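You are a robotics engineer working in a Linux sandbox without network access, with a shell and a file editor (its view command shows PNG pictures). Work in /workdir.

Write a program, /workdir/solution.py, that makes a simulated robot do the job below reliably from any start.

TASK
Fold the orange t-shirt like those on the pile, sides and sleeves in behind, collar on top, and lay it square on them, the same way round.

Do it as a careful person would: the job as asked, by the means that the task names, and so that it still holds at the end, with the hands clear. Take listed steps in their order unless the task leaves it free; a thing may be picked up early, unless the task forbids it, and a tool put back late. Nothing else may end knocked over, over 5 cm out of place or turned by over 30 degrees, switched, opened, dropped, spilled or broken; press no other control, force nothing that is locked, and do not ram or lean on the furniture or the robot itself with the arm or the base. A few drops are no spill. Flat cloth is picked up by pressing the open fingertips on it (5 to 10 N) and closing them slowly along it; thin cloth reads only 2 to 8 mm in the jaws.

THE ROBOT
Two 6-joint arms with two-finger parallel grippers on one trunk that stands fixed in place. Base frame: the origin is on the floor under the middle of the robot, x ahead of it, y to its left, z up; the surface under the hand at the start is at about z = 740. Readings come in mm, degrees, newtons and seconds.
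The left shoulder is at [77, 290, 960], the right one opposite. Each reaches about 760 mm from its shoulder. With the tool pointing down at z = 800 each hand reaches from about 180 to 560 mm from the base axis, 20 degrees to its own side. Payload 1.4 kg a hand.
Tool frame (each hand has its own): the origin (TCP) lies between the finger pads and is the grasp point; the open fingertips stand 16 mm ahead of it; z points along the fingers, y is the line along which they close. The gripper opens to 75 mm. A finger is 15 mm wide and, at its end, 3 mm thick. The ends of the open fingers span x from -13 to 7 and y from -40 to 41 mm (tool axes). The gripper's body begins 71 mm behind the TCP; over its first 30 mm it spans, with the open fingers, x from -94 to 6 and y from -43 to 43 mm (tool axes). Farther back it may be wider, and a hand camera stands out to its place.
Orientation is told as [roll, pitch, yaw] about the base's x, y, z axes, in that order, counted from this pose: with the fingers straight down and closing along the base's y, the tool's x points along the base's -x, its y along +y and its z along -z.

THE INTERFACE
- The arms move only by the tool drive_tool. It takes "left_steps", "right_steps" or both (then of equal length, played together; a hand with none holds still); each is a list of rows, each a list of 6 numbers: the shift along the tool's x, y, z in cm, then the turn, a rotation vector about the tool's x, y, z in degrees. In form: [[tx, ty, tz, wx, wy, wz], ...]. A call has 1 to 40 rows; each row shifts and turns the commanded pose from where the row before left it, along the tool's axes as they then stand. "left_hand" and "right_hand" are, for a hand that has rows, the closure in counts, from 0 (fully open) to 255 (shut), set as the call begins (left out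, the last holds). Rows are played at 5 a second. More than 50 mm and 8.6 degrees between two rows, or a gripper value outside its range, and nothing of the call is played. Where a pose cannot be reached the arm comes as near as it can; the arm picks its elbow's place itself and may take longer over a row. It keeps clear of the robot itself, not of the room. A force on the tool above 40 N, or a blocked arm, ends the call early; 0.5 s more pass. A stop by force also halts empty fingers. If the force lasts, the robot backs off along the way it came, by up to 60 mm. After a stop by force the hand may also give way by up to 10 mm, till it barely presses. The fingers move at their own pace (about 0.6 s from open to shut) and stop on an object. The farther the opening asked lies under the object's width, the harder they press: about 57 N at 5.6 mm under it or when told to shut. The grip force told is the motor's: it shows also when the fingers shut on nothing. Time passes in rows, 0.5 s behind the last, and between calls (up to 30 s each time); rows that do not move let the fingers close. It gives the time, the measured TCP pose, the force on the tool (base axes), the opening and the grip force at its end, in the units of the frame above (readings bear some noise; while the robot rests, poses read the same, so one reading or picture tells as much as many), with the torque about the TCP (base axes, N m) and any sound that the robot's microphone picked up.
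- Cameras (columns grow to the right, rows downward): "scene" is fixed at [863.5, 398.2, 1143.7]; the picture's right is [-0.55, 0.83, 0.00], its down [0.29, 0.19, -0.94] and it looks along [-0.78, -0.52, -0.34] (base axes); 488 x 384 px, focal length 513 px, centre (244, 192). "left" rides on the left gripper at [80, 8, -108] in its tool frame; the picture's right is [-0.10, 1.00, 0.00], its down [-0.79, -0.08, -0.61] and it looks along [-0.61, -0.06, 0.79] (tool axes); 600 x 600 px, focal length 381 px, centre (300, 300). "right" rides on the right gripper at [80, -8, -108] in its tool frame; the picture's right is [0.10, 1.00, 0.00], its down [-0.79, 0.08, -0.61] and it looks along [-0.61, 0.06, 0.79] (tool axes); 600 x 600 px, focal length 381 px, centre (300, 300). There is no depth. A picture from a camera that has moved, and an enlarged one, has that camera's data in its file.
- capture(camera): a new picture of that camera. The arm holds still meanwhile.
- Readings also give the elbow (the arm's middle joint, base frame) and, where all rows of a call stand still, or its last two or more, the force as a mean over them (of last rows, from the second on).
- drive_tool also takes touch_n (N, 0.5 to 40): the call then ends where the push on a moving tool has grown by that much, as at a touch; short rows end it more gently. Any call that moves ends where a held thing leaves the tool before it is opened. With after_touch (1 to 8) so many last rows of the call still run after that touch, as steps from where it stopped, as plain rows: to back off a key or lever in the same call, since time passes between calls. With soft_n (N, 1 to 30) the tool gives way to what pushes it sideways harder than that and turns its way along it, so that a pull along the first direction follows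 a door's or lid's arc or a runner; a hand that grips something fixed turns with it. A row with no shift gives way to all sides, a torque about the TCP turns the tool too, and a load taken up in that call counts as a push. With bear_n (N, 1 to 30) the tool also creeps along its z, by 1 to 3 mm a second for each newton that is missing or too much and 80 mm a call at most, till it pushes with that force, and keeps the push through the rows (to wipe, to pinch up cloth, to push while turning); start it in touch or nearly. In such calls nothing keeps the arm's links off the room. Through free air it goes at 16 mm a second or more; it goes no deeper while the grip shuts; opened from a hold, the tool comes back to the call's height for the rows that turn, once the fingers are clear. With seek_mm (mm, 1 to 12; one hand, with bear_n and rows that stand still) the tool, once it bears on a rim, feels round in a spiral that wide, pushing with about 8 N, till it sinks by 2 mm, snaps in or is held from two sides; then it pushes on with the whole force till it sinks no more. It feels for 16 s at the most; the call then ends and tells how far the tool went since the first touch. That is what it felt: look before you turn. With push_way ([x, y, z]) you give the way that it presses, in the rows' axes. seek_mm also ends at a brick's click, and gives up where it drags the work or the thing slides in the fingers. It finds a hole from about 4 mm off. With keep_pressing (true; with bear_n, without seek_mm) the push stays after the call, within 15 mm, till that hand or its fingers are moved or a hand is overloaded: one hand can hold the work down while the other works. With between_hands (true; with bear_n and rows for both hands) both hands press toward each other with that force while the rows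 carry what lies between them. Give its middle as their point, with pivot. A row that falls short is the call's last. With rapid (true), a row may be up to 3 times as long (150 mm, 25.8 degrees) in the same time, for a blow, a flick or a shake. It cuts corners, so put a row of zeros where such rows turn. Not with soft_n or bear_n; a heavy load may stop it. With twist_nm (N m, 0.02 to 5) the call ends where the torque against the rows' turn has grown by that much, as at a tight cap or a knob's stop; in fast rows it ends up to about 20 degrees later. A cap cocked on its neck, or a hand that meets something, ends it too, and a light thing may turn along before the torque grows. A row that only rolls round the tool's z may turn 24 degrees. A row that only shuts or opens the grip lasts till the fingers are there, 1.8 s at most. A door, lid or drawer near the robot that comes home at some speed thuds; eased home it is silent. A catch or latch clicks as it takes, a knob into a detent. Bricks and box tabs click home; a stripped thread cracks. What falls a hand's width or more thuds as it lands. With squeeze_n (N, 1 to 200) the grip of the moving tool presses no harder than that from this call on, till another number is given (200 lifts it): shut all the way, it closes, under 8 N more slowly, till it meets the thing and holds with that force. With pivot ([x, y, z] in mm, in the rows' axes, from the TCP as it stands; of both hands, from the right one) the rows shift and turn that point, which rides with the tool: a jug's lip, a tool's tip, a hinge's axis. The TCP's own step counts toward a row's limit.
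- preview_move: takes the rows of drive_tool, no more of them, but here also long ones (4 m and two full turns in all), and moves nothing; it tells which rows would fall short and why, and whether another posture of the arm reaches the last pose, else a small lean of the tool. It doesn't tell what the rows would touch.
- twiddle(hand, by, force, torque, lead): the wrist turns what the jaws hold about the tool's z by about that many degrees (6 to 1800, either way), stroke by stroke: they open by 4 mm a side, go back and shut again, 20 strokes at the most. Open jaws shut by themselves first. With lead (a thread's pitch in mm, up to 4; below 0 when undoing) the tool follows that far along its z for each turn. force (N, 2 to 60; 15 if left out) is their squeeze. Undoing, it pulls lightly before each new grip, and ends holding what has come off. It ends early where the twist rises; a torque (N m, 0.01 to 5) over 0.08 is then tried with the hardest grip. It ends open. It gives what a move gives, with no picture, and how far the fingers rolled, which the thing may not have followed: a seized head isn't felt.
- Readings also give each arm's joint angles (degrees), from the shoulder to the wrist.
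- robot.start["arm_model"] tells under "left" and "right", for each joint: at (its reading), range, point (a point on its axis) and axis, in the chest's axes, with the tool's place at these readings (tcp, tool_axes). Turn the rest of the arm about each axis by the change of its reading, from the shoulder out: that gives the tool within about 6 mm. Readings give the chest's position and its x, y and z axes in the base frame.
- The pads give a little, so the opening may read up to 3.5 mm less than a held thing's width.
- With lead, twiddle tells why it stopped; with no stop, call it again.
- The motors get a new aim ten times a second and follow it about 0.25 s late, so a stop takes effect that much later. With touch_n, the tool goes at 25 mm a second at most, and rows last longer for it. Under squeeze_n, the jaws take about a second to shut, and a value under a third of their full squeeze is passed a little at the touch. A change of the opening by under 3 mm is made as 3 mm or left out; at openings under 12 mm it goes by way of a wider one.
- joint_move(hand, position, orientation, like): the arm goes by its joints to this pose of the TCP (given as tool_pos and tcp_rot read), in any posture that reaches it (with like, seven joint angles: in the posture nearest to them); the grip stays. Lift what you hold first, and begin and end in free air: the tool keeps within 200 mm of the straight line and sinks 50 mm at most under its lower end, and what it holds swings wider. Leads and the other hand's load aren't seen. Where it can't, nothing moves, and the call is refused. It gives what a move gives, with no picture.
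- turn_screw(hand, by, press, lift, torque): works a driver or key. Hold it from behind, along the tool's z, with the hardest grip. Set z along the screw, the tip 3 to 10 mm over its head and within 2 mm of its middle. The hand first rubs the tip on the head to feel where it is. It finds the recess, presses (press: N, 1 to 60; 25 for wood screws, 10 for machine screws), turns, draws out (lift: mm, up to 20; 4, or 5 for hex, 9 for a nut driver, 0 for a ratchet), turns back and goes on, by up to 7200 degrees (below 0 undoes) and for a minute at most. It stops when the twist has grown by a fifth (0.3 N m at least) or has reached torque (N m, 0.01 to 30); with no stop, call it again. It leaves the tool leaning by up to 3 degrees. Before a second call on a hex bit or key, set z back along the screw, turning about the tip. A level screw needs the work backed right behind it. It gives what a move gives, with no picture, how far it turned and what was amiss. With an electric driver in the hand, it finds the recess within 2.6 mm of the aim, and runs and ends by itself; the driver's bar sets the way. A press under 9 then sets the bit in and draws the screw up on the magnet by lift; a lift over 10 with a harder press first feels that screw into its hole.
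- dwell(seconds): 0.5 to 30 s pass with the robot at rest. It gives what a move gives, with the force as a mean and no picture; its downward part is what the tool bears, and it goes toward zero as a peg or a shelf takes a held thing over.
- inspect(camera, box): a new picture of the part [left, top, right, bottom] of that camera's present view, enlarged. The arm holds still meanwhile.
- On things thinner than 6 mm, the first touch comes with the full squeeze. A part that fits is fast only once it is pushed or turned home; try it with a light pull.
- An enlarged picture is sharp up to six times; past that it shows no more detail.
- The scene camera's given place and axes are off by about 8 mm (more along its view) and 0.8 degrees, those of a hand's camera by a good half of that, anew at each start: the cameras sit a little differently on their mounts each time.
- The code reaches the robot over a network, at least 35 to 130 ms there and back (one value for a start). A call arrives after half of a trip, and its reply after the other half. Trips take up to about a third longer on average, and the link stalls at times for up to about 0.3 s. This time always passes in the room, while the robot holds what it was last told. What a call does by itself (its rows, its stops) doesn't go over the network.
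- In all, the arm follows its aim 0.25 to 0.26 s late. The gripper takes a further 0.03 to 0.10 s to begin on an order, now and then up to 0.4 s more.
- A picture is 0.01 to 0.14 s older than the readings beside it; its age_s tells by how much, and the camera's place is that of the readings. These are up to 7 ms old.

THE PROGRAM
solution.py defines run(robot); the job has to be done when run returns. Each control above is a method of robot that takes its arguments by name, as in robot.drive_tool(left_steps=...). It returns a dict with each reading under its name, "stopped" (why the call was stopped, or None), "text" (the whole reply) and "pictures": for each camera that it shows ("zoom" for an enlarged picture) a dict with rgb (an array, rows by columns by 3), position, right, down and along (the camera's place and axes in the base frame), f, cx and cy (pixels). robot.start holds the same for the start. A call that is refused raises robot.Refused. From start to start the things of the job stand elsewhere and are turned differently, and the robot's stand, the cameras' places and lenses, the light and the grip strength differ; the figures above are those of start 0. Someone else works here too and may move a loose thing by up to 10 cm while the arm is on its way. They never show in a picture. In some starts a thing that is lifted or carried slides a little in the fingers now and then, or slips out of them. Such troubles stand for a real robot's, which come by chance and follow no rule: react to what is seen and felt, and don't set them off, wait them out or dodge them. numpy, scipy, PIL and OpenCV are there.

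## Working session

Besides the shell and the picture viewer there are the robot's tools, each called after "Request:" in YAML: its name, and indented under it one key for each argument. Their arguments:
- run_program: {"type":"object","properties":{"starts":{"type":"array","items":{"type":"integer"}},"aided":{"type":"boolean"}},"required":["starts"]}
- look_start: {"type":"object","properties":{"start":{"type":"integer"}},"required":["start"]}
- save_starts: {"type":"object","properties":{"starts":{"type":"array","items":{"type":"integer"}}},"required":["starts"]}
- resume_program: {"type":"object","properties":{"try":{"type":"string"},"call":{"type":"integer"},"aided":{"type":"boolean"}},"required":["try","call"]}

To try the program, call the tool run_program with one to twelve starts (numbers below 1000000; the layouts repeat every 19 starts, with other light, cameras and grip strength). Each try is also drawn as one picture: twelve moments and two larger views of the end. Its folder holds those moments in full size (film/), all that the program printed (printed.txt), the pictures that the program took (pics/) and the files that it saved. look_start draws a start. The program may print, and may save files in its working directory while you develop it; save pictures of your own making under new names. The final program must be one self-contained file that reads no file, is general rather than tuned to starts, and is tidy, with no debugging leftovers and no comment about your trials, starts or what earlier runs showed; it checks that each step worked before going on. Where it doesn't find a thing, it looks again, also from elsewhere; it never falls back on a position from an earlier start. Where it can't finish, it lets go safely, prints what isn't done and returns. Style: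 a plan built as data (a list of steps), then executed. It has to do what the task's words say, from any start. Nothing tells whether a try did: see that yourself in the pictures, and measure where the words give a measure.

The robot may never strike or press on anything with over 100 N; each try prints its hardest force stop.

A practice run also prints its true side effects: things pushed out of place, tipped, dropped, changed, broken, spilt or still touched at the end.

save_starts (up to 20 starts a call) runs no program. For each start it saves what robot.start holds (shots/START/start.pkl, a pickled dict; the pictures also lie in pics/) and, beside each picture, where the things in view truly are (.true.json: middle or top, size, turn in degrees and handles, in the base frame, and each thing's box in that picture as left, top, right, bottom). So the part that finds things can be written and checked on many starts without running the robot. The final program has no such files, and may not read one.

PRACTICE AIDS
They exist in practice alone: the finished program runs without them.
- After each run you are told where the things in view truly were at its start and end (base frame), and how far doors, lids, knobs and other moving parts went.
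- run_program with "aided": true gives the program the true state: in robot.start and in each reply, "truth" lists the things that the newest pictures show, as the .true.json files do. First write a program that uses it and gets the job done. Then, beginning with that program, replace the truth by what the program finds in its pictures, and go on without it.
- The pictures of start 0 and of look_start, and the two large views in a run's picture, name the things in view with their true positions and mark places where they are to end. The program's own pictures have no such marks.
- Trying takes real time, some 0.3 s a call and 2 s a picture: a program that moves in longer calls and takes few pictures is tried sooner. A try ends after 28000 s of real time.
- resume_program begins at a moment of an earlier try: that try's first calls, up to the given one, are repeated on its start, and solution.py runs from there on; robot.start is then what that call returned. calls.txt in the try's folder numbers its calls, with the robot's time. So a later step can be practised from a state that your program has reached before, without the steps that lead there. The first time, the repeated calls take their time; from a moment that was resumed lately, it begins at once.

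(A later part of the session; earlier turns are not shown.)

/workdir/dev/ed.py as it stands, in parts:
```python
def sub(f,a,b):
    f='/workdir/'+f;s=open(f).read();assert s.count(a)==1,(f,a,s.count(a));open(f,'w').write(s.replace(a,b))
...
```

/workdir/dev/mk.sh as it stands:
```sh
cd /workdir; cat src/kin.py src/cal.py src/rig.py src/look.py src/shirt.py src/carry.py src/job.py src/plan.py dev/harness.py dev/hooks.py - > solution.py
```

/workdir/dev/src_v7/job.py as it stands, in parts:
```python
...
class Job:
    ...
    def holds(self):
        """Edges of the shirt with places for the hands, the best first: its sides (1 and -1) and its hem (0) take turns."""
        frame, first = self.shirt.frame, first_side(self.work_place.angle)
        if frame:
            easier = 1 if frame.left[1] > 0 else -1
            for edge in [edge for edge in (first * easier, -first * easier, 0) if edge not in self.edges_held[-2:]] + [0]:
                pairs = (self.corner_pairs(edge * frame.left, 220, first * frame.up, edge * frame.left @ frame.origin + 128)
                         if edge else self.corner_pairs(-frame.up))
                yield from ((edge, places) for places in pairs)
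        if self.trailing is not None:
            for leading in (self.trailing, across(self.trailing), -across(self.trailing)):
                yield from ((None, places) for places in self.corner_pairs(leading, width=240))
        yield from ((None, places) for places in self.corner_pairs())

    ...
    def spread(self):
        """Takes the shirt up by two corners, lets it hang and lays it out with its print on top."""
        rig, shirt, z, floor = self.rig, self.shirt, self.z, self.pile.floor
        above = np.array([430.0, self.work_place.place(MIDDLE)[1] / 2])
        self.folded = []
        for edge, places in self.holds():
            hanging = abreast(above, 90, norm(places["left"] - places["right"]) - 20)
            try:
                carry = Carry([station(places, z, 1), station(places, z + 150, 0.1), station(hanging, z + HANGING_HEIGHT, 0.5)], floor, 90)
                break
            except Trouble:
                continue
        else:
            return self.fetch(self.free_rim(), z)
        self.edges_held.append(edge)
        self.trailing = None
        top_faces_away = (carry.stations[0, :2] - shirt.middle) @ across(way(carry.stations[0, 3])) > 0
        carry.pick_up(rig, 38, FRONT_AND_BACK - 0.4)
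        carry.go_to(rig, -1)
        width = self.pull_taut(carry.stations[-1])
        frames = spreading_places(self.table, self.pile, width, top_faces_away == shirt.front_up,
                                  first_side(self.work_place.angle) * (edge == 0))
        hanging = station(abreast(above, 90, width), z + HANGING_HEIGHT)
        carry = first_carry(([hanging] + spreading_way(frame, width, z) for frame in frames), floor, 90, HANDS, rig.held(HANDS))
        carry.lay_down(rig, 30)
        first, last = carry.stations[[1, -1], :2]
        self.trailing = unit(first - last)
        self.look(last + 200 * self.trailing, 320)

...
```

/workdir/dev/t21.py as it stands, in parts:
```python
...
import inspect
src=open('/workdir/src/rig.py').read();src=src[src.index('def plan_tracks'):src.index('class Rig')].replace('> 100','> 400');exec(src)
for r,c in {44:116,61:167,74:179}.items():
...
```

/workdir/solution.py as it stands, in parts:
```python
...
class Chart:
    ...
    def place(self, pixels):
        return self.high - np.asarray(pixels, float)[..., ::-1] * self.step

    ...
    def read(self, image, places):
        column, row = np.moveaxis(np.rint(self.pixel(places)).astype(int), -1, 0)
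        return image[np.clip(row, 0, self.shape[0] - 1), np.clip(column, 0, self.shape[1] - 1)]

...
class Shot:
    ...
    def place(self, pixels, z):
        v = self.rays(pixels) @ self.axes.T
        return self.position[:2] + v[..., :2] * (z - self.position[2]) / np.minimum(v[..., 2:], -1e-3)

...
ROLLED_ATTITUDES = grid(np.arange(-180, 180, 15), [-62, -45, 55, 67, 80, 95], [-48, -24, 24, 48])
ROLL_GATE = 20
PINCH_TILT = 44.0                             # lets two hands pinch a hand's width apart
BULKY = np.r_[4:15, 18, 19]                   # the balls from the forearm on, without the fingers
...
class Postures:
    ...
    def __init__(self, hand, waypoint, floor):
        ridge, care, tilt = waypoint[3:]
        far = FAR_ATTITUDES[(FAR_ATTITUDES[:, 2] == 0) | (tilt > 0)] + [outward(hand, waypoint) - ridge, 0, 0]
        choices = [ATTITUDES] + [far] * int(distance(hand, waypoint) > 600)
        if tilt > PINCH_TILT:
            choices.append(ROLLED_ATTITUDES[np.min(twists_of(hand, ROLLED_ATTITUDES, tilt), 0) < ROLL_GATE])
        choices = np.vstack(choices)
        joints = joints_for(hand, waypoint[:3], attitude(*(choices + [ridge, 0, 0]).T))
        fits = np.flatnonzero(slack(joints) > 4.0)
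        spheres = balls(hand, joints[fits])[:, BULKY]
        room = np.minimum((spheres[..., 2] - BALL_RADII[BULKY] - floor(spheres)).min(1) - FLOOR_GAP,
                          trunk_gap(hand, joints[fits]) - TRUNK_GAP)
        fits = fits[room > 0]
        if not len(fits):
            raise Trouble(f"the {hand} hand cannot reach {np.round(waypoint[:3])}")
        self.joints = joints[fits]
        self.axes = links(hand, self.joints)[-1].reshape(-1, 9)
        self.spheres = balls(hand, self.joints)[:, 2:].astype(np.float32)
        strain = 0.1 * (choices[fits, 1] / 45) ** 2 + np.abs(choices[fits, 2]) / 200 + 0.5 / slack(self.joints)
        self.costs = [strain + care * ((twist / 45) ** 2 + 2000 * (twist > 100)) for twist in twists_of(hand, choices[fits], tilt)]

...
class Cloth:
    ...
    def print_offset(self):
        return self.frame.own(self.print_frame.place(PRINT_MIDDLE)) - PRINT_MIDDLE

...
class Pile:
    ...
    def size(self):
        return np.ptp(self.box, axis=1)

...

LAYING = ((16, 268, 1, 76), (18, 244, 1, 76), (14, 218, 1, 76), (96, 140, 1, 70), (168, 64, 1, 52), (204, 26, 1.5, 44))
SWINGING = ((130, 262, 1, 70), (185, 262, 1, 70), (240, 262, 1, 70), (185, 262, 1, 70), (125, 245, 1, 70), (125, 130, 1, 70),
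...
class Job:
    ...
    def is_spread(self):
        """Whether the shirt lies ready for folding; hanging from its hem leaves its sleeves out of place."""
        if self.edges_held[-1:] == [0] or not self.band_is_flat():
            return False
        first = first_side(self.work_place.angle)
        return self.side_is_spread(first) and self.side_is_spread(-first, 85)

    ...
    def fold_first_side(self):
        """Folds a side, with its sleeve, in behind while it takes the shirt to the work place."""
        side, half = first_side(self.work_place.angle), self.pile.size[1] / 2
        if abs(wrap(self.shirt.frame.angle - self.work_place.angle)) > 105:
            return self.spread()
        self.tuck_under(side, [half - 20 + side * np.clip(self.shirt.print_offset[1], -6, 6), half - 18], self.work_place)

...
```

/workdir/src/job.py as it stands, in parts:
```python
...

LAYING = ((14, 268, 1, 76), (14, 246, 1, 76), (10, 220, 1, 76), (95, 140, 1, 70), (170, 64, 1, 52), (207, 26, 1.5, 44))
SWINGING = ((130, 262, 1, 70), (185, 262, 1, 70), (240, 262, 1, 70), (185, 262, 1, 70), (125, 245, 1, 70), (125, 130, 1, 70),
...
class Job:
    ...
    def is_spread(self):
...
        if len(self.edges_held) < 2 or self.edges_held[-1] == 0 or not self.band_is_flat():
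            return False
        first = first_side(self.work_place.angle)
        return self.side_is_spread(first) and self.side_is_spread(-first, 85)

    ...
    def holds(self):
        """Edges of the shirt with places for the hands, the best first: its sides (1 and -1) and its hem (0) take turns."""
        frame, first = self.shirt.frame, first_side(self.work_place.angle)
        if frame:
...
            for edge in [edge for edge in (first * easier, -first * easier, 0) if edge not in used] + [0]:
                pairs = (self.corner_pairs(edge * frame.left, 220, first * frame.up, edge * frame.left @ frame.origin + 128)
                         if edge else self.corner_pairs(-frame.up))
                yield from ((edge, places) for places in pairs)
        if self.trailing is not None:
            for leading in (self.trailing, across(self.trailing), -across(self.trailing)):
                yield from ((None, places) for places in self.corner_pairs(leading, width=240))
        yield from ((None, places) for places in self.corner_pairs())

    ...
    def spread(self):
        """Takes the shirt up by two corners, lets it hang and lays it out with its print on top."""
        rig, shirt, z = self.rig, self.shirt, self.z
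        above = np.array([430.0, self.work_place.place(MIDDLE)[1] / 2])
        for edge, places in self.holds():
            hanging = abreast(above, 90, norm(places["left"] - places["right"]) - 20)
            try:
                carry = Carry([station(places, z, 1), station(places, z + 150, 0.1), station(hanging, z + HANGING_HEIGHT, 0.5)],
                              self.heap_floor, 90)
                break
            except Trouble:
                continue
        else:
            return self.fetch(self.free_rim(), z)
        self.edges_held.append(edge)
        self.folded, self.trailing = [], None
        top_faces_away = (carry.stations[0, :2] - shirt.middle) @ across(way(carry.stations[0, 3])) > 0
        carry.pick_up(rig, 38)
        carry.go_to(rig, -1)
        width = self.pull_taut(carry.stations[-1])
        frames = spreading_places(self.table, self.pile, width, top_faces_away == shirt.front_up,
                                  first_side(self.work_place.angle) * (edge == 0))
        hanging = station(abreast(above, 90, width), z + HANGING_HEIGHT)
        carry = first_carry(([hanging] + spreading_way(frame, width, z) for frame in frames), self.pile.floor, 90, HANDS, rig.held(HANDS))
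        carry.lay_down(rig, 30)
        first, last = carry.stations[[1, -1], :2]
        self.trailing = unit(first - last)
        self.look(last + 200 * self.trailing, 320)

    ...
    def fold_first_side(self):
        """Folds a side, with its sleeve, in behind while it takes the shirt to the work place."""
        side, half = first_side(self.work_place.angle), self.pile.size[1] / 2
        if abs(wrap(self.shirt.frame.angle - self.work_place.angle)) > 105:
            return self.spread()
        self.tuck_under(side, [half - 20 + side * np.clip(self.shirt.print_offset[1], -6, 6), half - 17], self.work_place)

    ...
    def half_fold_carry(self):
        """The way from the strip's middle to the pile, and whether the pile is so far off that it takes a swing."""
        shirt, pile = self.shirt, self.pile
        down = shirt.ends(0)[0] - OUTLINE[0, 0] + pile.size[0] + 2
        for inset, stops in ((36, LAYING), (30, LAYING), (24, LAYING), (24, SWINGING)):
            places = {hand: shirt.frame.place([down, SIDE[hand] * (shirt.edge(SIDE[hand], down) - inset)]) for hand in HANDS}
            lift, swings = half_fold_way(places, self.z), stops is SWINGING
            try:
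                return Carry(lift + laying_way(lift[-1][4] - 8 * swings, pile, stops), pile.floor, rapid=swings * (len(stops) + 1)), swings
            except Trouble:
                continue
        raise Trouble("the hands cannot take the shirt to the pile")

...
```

View /workdir/pics/a.png

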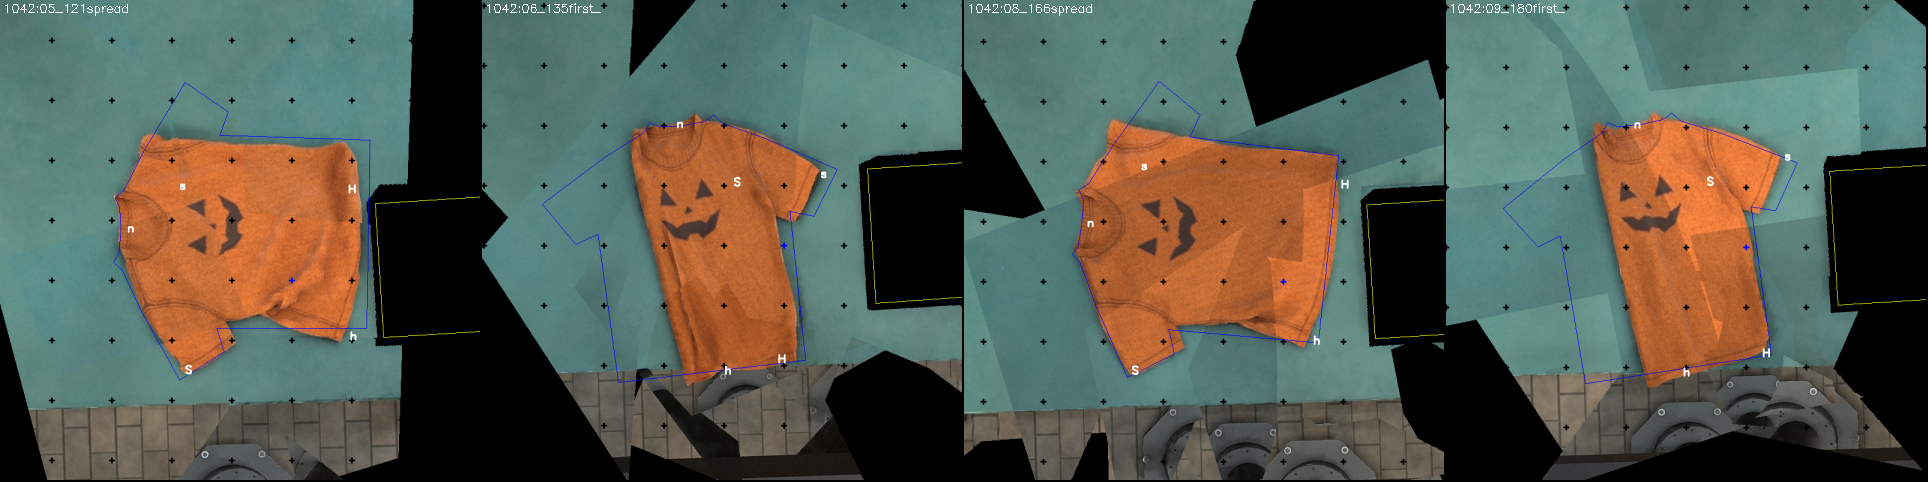

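```bash
cd /workdir
python3 - <<'E'
exec(open('dev/ed.py').read())
sub('src/rig.py',"ROLL_GATE = 20\n","");sub('src/rig.py',"< ROLL_GATE]","< 20]")
sub('src/job.py',"if self.edges_held[-1:] == [0] or not","if len(self.edges_held) < 2 or self.edges_held[-1] == 0 or not")
sub('src/job.py','"""Whether the shirt lies ready for folding; hanging from its hem leaves its sleeves out of place."""','"""Whether the shirt lies ready for folding; one lift alone, or a last one by the hem, leaves pleats in it."""')
sub('src/job.py',"if edge not in self.edges_held[-2:]] + [0]:","if edge not in used] + [0]:")
sub('src/job.py',"            easier = 1 if frame.left[1] > 0 else -1\n","            easier, used = 1 if frame.left[1] > 0 else -1, self.edges_held[-2:] or self.folded[:1]\n")
sub('src/job.py',"        self.folded = []\n        for edge, places","        for edge, places")
sub('src/job.py',"        self.edges_held.append(edge)\n        self.trailing = None\n","        self.edges_held.append(edge)\n        self.folded, self.trailing = [], None\n")
sub('src/job.py',"[half - 20 + side * np.clip(self.shirt.print_offset[1], -6, 6), half - 18]","[half - 20 + side * np.clip(self.shirt.print_offset[1], -6, 6), half - 17]")
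sub('src/job.py',"(16, 268, 1, 76), (18, 244, 1, 76), (14, 218, 1, 76), (96, 140, 1, 70), (168, 64, 1, 52), (204, 26, 1.5, 44)","(14, 268, 1, 76), (14, 246, 1, 76), (10, 220, 1, 76), (95, 140, 1, 70), (170, 64, 1, 52), (207, 26, 1.5, 44)")
sub('src/job.py',"OUTLINE[0, 0] + pile.size[0]\n","OUTLINE[0, 0] + pile.size[0] + 2\n")
E
sed -n '/^def final_view/,$p' runs/030_start1/solution.py | tail -42; for d in runs/030*; do echo $d; tail -12 $d/log.txt | sed 's/real [0-9]* sim [0-9.]*//; s/  */ /g; s/\[ /[/g' | cut -c1-150; done
```

```text
def final_view(job):
    draw(job,TopView(job.final,chart_around(job.pile.middle,200,.5),job.pile.top+12),None,'final');log('FINAL',job.rig.robot.tr)
def print(*a,**k): builtins.print(*a,**k);a and str(a[0]).startswith(('Trouble','Not done','The shirt')) and log('TROUBLE',*a)
def go(job,limit=9,until=None):
    for _ in range(limit):
        left=list(itertools.takewhile(lambda step: not step.is_done(job), PLAN[::-1]))[::-1]
        if not left or left[0].action is until: return True
        name=left[0].action.__name__
        tag(f"  {name.replace('fold_','').ljust(6,'_')} real {time.time()-_T0:.0f}")
        job.attempt(getattr(Job,name))
def run(robot):
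    job=Job(robot);job.attempt(Job.survey);rig,p=job.rig,job.pile;h='right'
    far=START%19==1
    tests=[((40,10,44),),((0,10,44),),((0,15,44),),((40,15,44),)][VAR] if far else [((75,6,31),(75,6,44),(75,6,55),(0,6,55)),((75,12,44),(75,12,55),(75,6,-30),(0,6,44))][VAR]
    for n,(op,N,lean) in enumerate(tests):
        f=p.frame;m=p.middle
        a=f.place([188,52] if far else [112,0]);b=a+60*(unit(f.left-0.6*f.up) if far else -f.up*(-1)**(n+1))
        t=np.array([joints_for(h,np.r_[q,job.z+z],attitude(outward(h,a),lean)) for q,z in((a,100),(a,42),(b,42),(b,100))])
        log(t.round())
        rig.travel({'left':PARKED,h:t[0]},op)
        rig.follow({h:shifted(h,t[1],12*UP)[None]})
        try:
            rig.follow({h:pressed(h,t[1],N)[None]},100)
            qs=np.array([pressed(h,q,N) for q in through(t[1:3],6)[1:]])
            for k in range(3): rig.follow({h:qs[2*k:2*k+2]},40)
        except Trouble as e: print('Trouble',e)
        rig.follow({h:t[[2,3]]})
        p=Pile(look_at(rig,around(p.middle,190)),p.middle,job.table,job.z);log('PILE',(op,N,lean),p.middle-m,p.frame.angle,p.box.ravel())
runs/030_start0
 [-6. 28. 139. -42. 90. 0.]
 [-8. 21. 154. -49. 89. -1.]
 [-8. 4. 151. -30. 89. -1.]]
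46 | l18 [131 495 1062 70 24] miss [1 2 -1] F [0. 0.7 1.3] w 0.0 | r18 [496 -345 843 -6 55] miss [1 1 -2] F [0. -1.1 1.2] w 0.0
47 | r2 [498 -346 798 -6 55] miss [0 2 -3] F [1. 0.3 0.5] w 0.0
48 | r2 [496 -344 780 -6 55] miss [-13 2 -15] F [0.2 -0.5 4. ] w 0.0
49 | r3 [478 -345 781 -6 55] miss [-14 1 -14] F [1.7 0. 0.9] w 0.0
50 | r3 [456 -345 780 -6 55] miss [-12 1 -13] F [0.9 0.9 2. ] w 0.0
51 | r3 [435 -345 780 -6 55] miss [-11 1 -12] F [1.4 0.8 1. ] w 0.0
52 | r2 [437 -345 845 -6 56] miss [0 -1 -3] F [-0.2 0.1 -1.1] w 0.0
53 | l17 [321 115 1318 102 -58] miss [-3 1 4] F [-0.6 0.2 -1.2] w 75.0 | r17 [412 -313 1195 123 -26] miss [-1 0 -1] F [-0.8 -1. -3.2] w 75.0
PILE (0, 6, 55) [-2. 0.9] 2.0 [4.5 223.5 -90.3 91.7]
runs/030_start1
 [13. 64. 58. 14. 90. 0.]
 [15. 51. 83. 2. 92. 2.]
 [15. 45. 79. 12. 92. 2.]]
16 | l30 [133 496 1062 70 24] miss [-1 1 -1] F [0.7 -0.6 0.2] w 40.0 | r30 [682 -162 841 13 44] miss [4 1 -1] F [-3. -1. -0.2] w 40.0
17 | r2 [685 -161 797 12 44] miss [2 0 -4] F [0.4 0.3 0. ] w 40.0
18 | r4 [682 -161 783 13 43] miss [-24 -6 -53] F [-4.3 -1.1 10.1] w 40.0
19 | r3 [681 -154 784 12 47] miss [-40 -7 -52] F [1.6 -0.3 6.1] w 40.0
20 | r3 [641 -155 750 12 42] miss [-18 -3 -15] F [3.1 0. 1.3] w 40.0
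21 | r3 [616 -155 749 12 41] miss [-15 -1 -12] F [4.3 -0.1 1.6] w 40.0
22 | r3 [628 -149 837 12 44] miss [0 1 2] F [-0.5 -0.9 -0.7] w 40.0
23 | l16 [444 166 1271 99 -48] miss [-2 -2 4] F [-1.5 -0.1 -2.7] w 75.0 | r16 [447 -200 1261 141 -37] miss [-1 2 -2] F [-0.9 -0.2 -1.9] w 75.0
PILE (40, 10, 44) [2. 5.5] 47.0 [6.5 223.5 -90. 89.7]
runs/030_start19
 [-6. 24. 133. -21. 90. 0.]
 [-8. 15. 147. -26. 89. -1.]
 [-8. 2. 143. -9. 89. -1.]]
44 | l20 [131 502 1064 69 24] miss [0 -5 -2] F [0.4 0.2 0.9] w 0.0 | r20 [478 -344 837 -6 43] miss [2 1 4] F [0.4 -0.6 0.1] w 0.0 stops so far: 1, the
45 | r2 [479 -342 792 -6 43] miss [2 -2 3] F [0.2 0.7 1.1] w 0.0 stops so far: 1, the hardest at 40 N
46 | r2 [474 -341 778 -6 43] miss [-7 -1 -11] F [-0.3 -0.5 3.2] w 0.0 stops so far: 1, the hardest at 40 N
47 | r3 [462 -342 780 -6 44] miss [-15 -1 -11] F [1.8 0.4 0.7] w 0.0 stops so far: 1, the hardest at 40 N
48 | r3 [442 -343 780 -6 44] miss [-14 -1 -11] F [1.2 0.5 1.1] w 0.0 stops so far: 1, the hardest at 40 N
49 | r3 [420 -346 780 -6 44] miss [-13 0 -10] F [3. -0.2 0.3] w 0.0 stops so far: 1, the hardest at 40 N
50 | r2 [417 -344 838 -6 44] miss [3 -3 3] F [-0.8 0.4 -0.9] w 0.0 stops so far: 1, the hardest at 40 N
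51 | l19 [333 98 1283 95 -55] miss [-1 -1 4] F [-1.4 0. -2.8] w 74.7 | r19 [354 -265 1158 138 -31] miss [-1 0 3] F [-0.3 -0.7 -1. ] w 75.0 stops so fa
PILE (0, 6, 44) [-19.8 0.4] 3.5 [3.5 222. -91.3 91.7]
runs/030_start20
 [13. 65. 55. 16. 90. 0.]
 [16. 52. 81. 3. 92. 2.]
 [16. 46. 78. 12. 92. 2.]]
16 | l30 [132 495 1061 70 24] miss [0 2 0] F [1.1 1. 0.3] w 0.0 | r30 [688 -155 841 13 44] miss [1 -2 -1] F [0.8 0.6 0.6] w 0.0
17 | r2 [689 -156 797 13 44] miss [0 -2 -4] F [-0.5 0. 0.8] w 0.0
18 | r4 [685 -156 778 13 43] miss [-23 -7 -49] F [-3.4 -1.4 8.2] w 0.0
19 | r3 [683 -152 780 13 47] miss [-38 -7 -49] F [2.4 -0.7 4.8] w 0.0
20 | r3 [664 -147 780 13 47] miss [-38 -8 -46] F [2.3 0.3 6.3] w 0.0
21 | r3 [618 -151 745 13 41] miss [-14 -1 -8] F [2.8 0.6 2. ] w 0.0
22 | r3 [631 -145 834 13 44] miss [0 0 5] F [-1.4 -1.8 -1. ] w 0.0
23 | l17 [343 135 1357 81 -55] miss [-2 0 0] F [-0.3 0.3 -2.6] w 75.0 | r17 [477 -278 1262 -128 -53] miss [-2 3 -3] F [1.2 0. -0.4] w 75.0
PILE (0, 10, 44) [-2. 3.5] 47.0 [6. 224. -90.7 90.3]
runs/030_start39
 [15. 52. 80. 3. 92. 2.]
 [15. 47. 76. 13. 92. 2.]]
16 | l31 [133 496 1062 70 24] miss [-1 1 -1] F [1. 0.9 1.5] w 0.0 | r31 [693 -159 846 13 44] miss [-1 -1 -6] F [1.2 0.3 0.6] w 0.0
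17 | r2 [694 -159 800 13 44] miss [-2 -1 -5] F [2.8 0.4 1.2] w 0.0
18 | r5 [686 -160 772 13 42] miss [-36 -9 -67] F [-5.1 -1.4 12.2] w 0.0
19 | r3 [686 -154 774 13 46] miss [-53 -10 -66] F [2.5 0.5 7.5] w 0.0
20 | r3 [666 -148 775 13 46] miss [-52 -13 -63] F [1.5 0.2 7.1] w 0.0
21 stopped in row 3 (right hand): the force on the tool passed its limit at 40 N (the reading | r3 [623 -154 744 13 41] miss [-31 -5 -27] F [0.2 0.1 0
TROUBLE Trouble a move was cut short: stopped in row 3 (right hand): the force on the tool passed its limit at 40 N (the readings are from after the s
22 | r3 [631 -150 833 13 43] miss [3 3 8] F [0.5 0.5 -0.4] w 0.0 stops so far: 1, the hardest at 40 N
23 | l17 [418 108 1266 77 -33] miss [-4 3 4] F [-1.4 0.4 -2.1] w 75.0 | r17 [474 -150 1245 147 -43] miss [-5 -2 0] F [0.3 -0.4 -0.4] w 74.6 stops so f
PILE (0, 15, 44) [-1.9 5.1] 47.0 [4.5 224.5 -91. 91.3]
runs/030_start58
 [13. 67. 52. 17. 90. -0.]
 [15. 53. 79. 4. 92. 2.]
 [15. 47. 76. 13. 92. 2.]]
16 | l30 [132 497 1062 70 24] miss [0 0 -1] F [1.1 0.4 1.3] w 40.0 | r30 [692 -160 842 12 44] miss [3 1 -2] F [-0.1 0.6 0. ] w 40.0
17 | r2 [694 -159 799 13 44] miss [0 0 -5] F [-1.9 0.7 0.9] w 40.0
18 | r5 [690 -160 778 13 43] miss [-39 -8 -75] F [-5.7 -0.8 16.9] w 40.0
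19 | r3 [693 -156 780 13 48] miss [-58 -8 -73] F [1.7 0.5 9. ] w 40.0
20 | r3 [677 -149 779 12 48] miss [-60 -11 -69] F [3.9 0.6 7.5] w 40.0
21 | r3 [632 -155 746 12 43] miss [-37 -2 -31] F [4.6 0.4 3.5] w 40.0
22 | r4 [636 -147 835 12 44] miss [0 1 5] F [0.2 0. -0.6] w 40.0
23 | l29 [394 3 1244 -168 -45] miss [-2 -1 2] F [0.5 -0.4 2.1] w 75.1 | r29 [371 -300 1254 -136 -51] miss [1 0 -1] F [0.2 -1.3 1.7] w 75.1
PILE (40, 15, 44) [-1.3 6.7] 47.0 [3.5 226.5 -92. 92.3]
```

```bash
cd /workdir; ls; wc -l src/*.py
```

```text
dev
pics
runs
shots
solution.py
src
start0
  283 src/cal.py
  167 src/carry.py
  479 src/job.py
  181 src/kin.py
  105 src/look.py
   25 src/plan.py
  256 src/rig.py
  205 src/shirt.py
 1701 total
```

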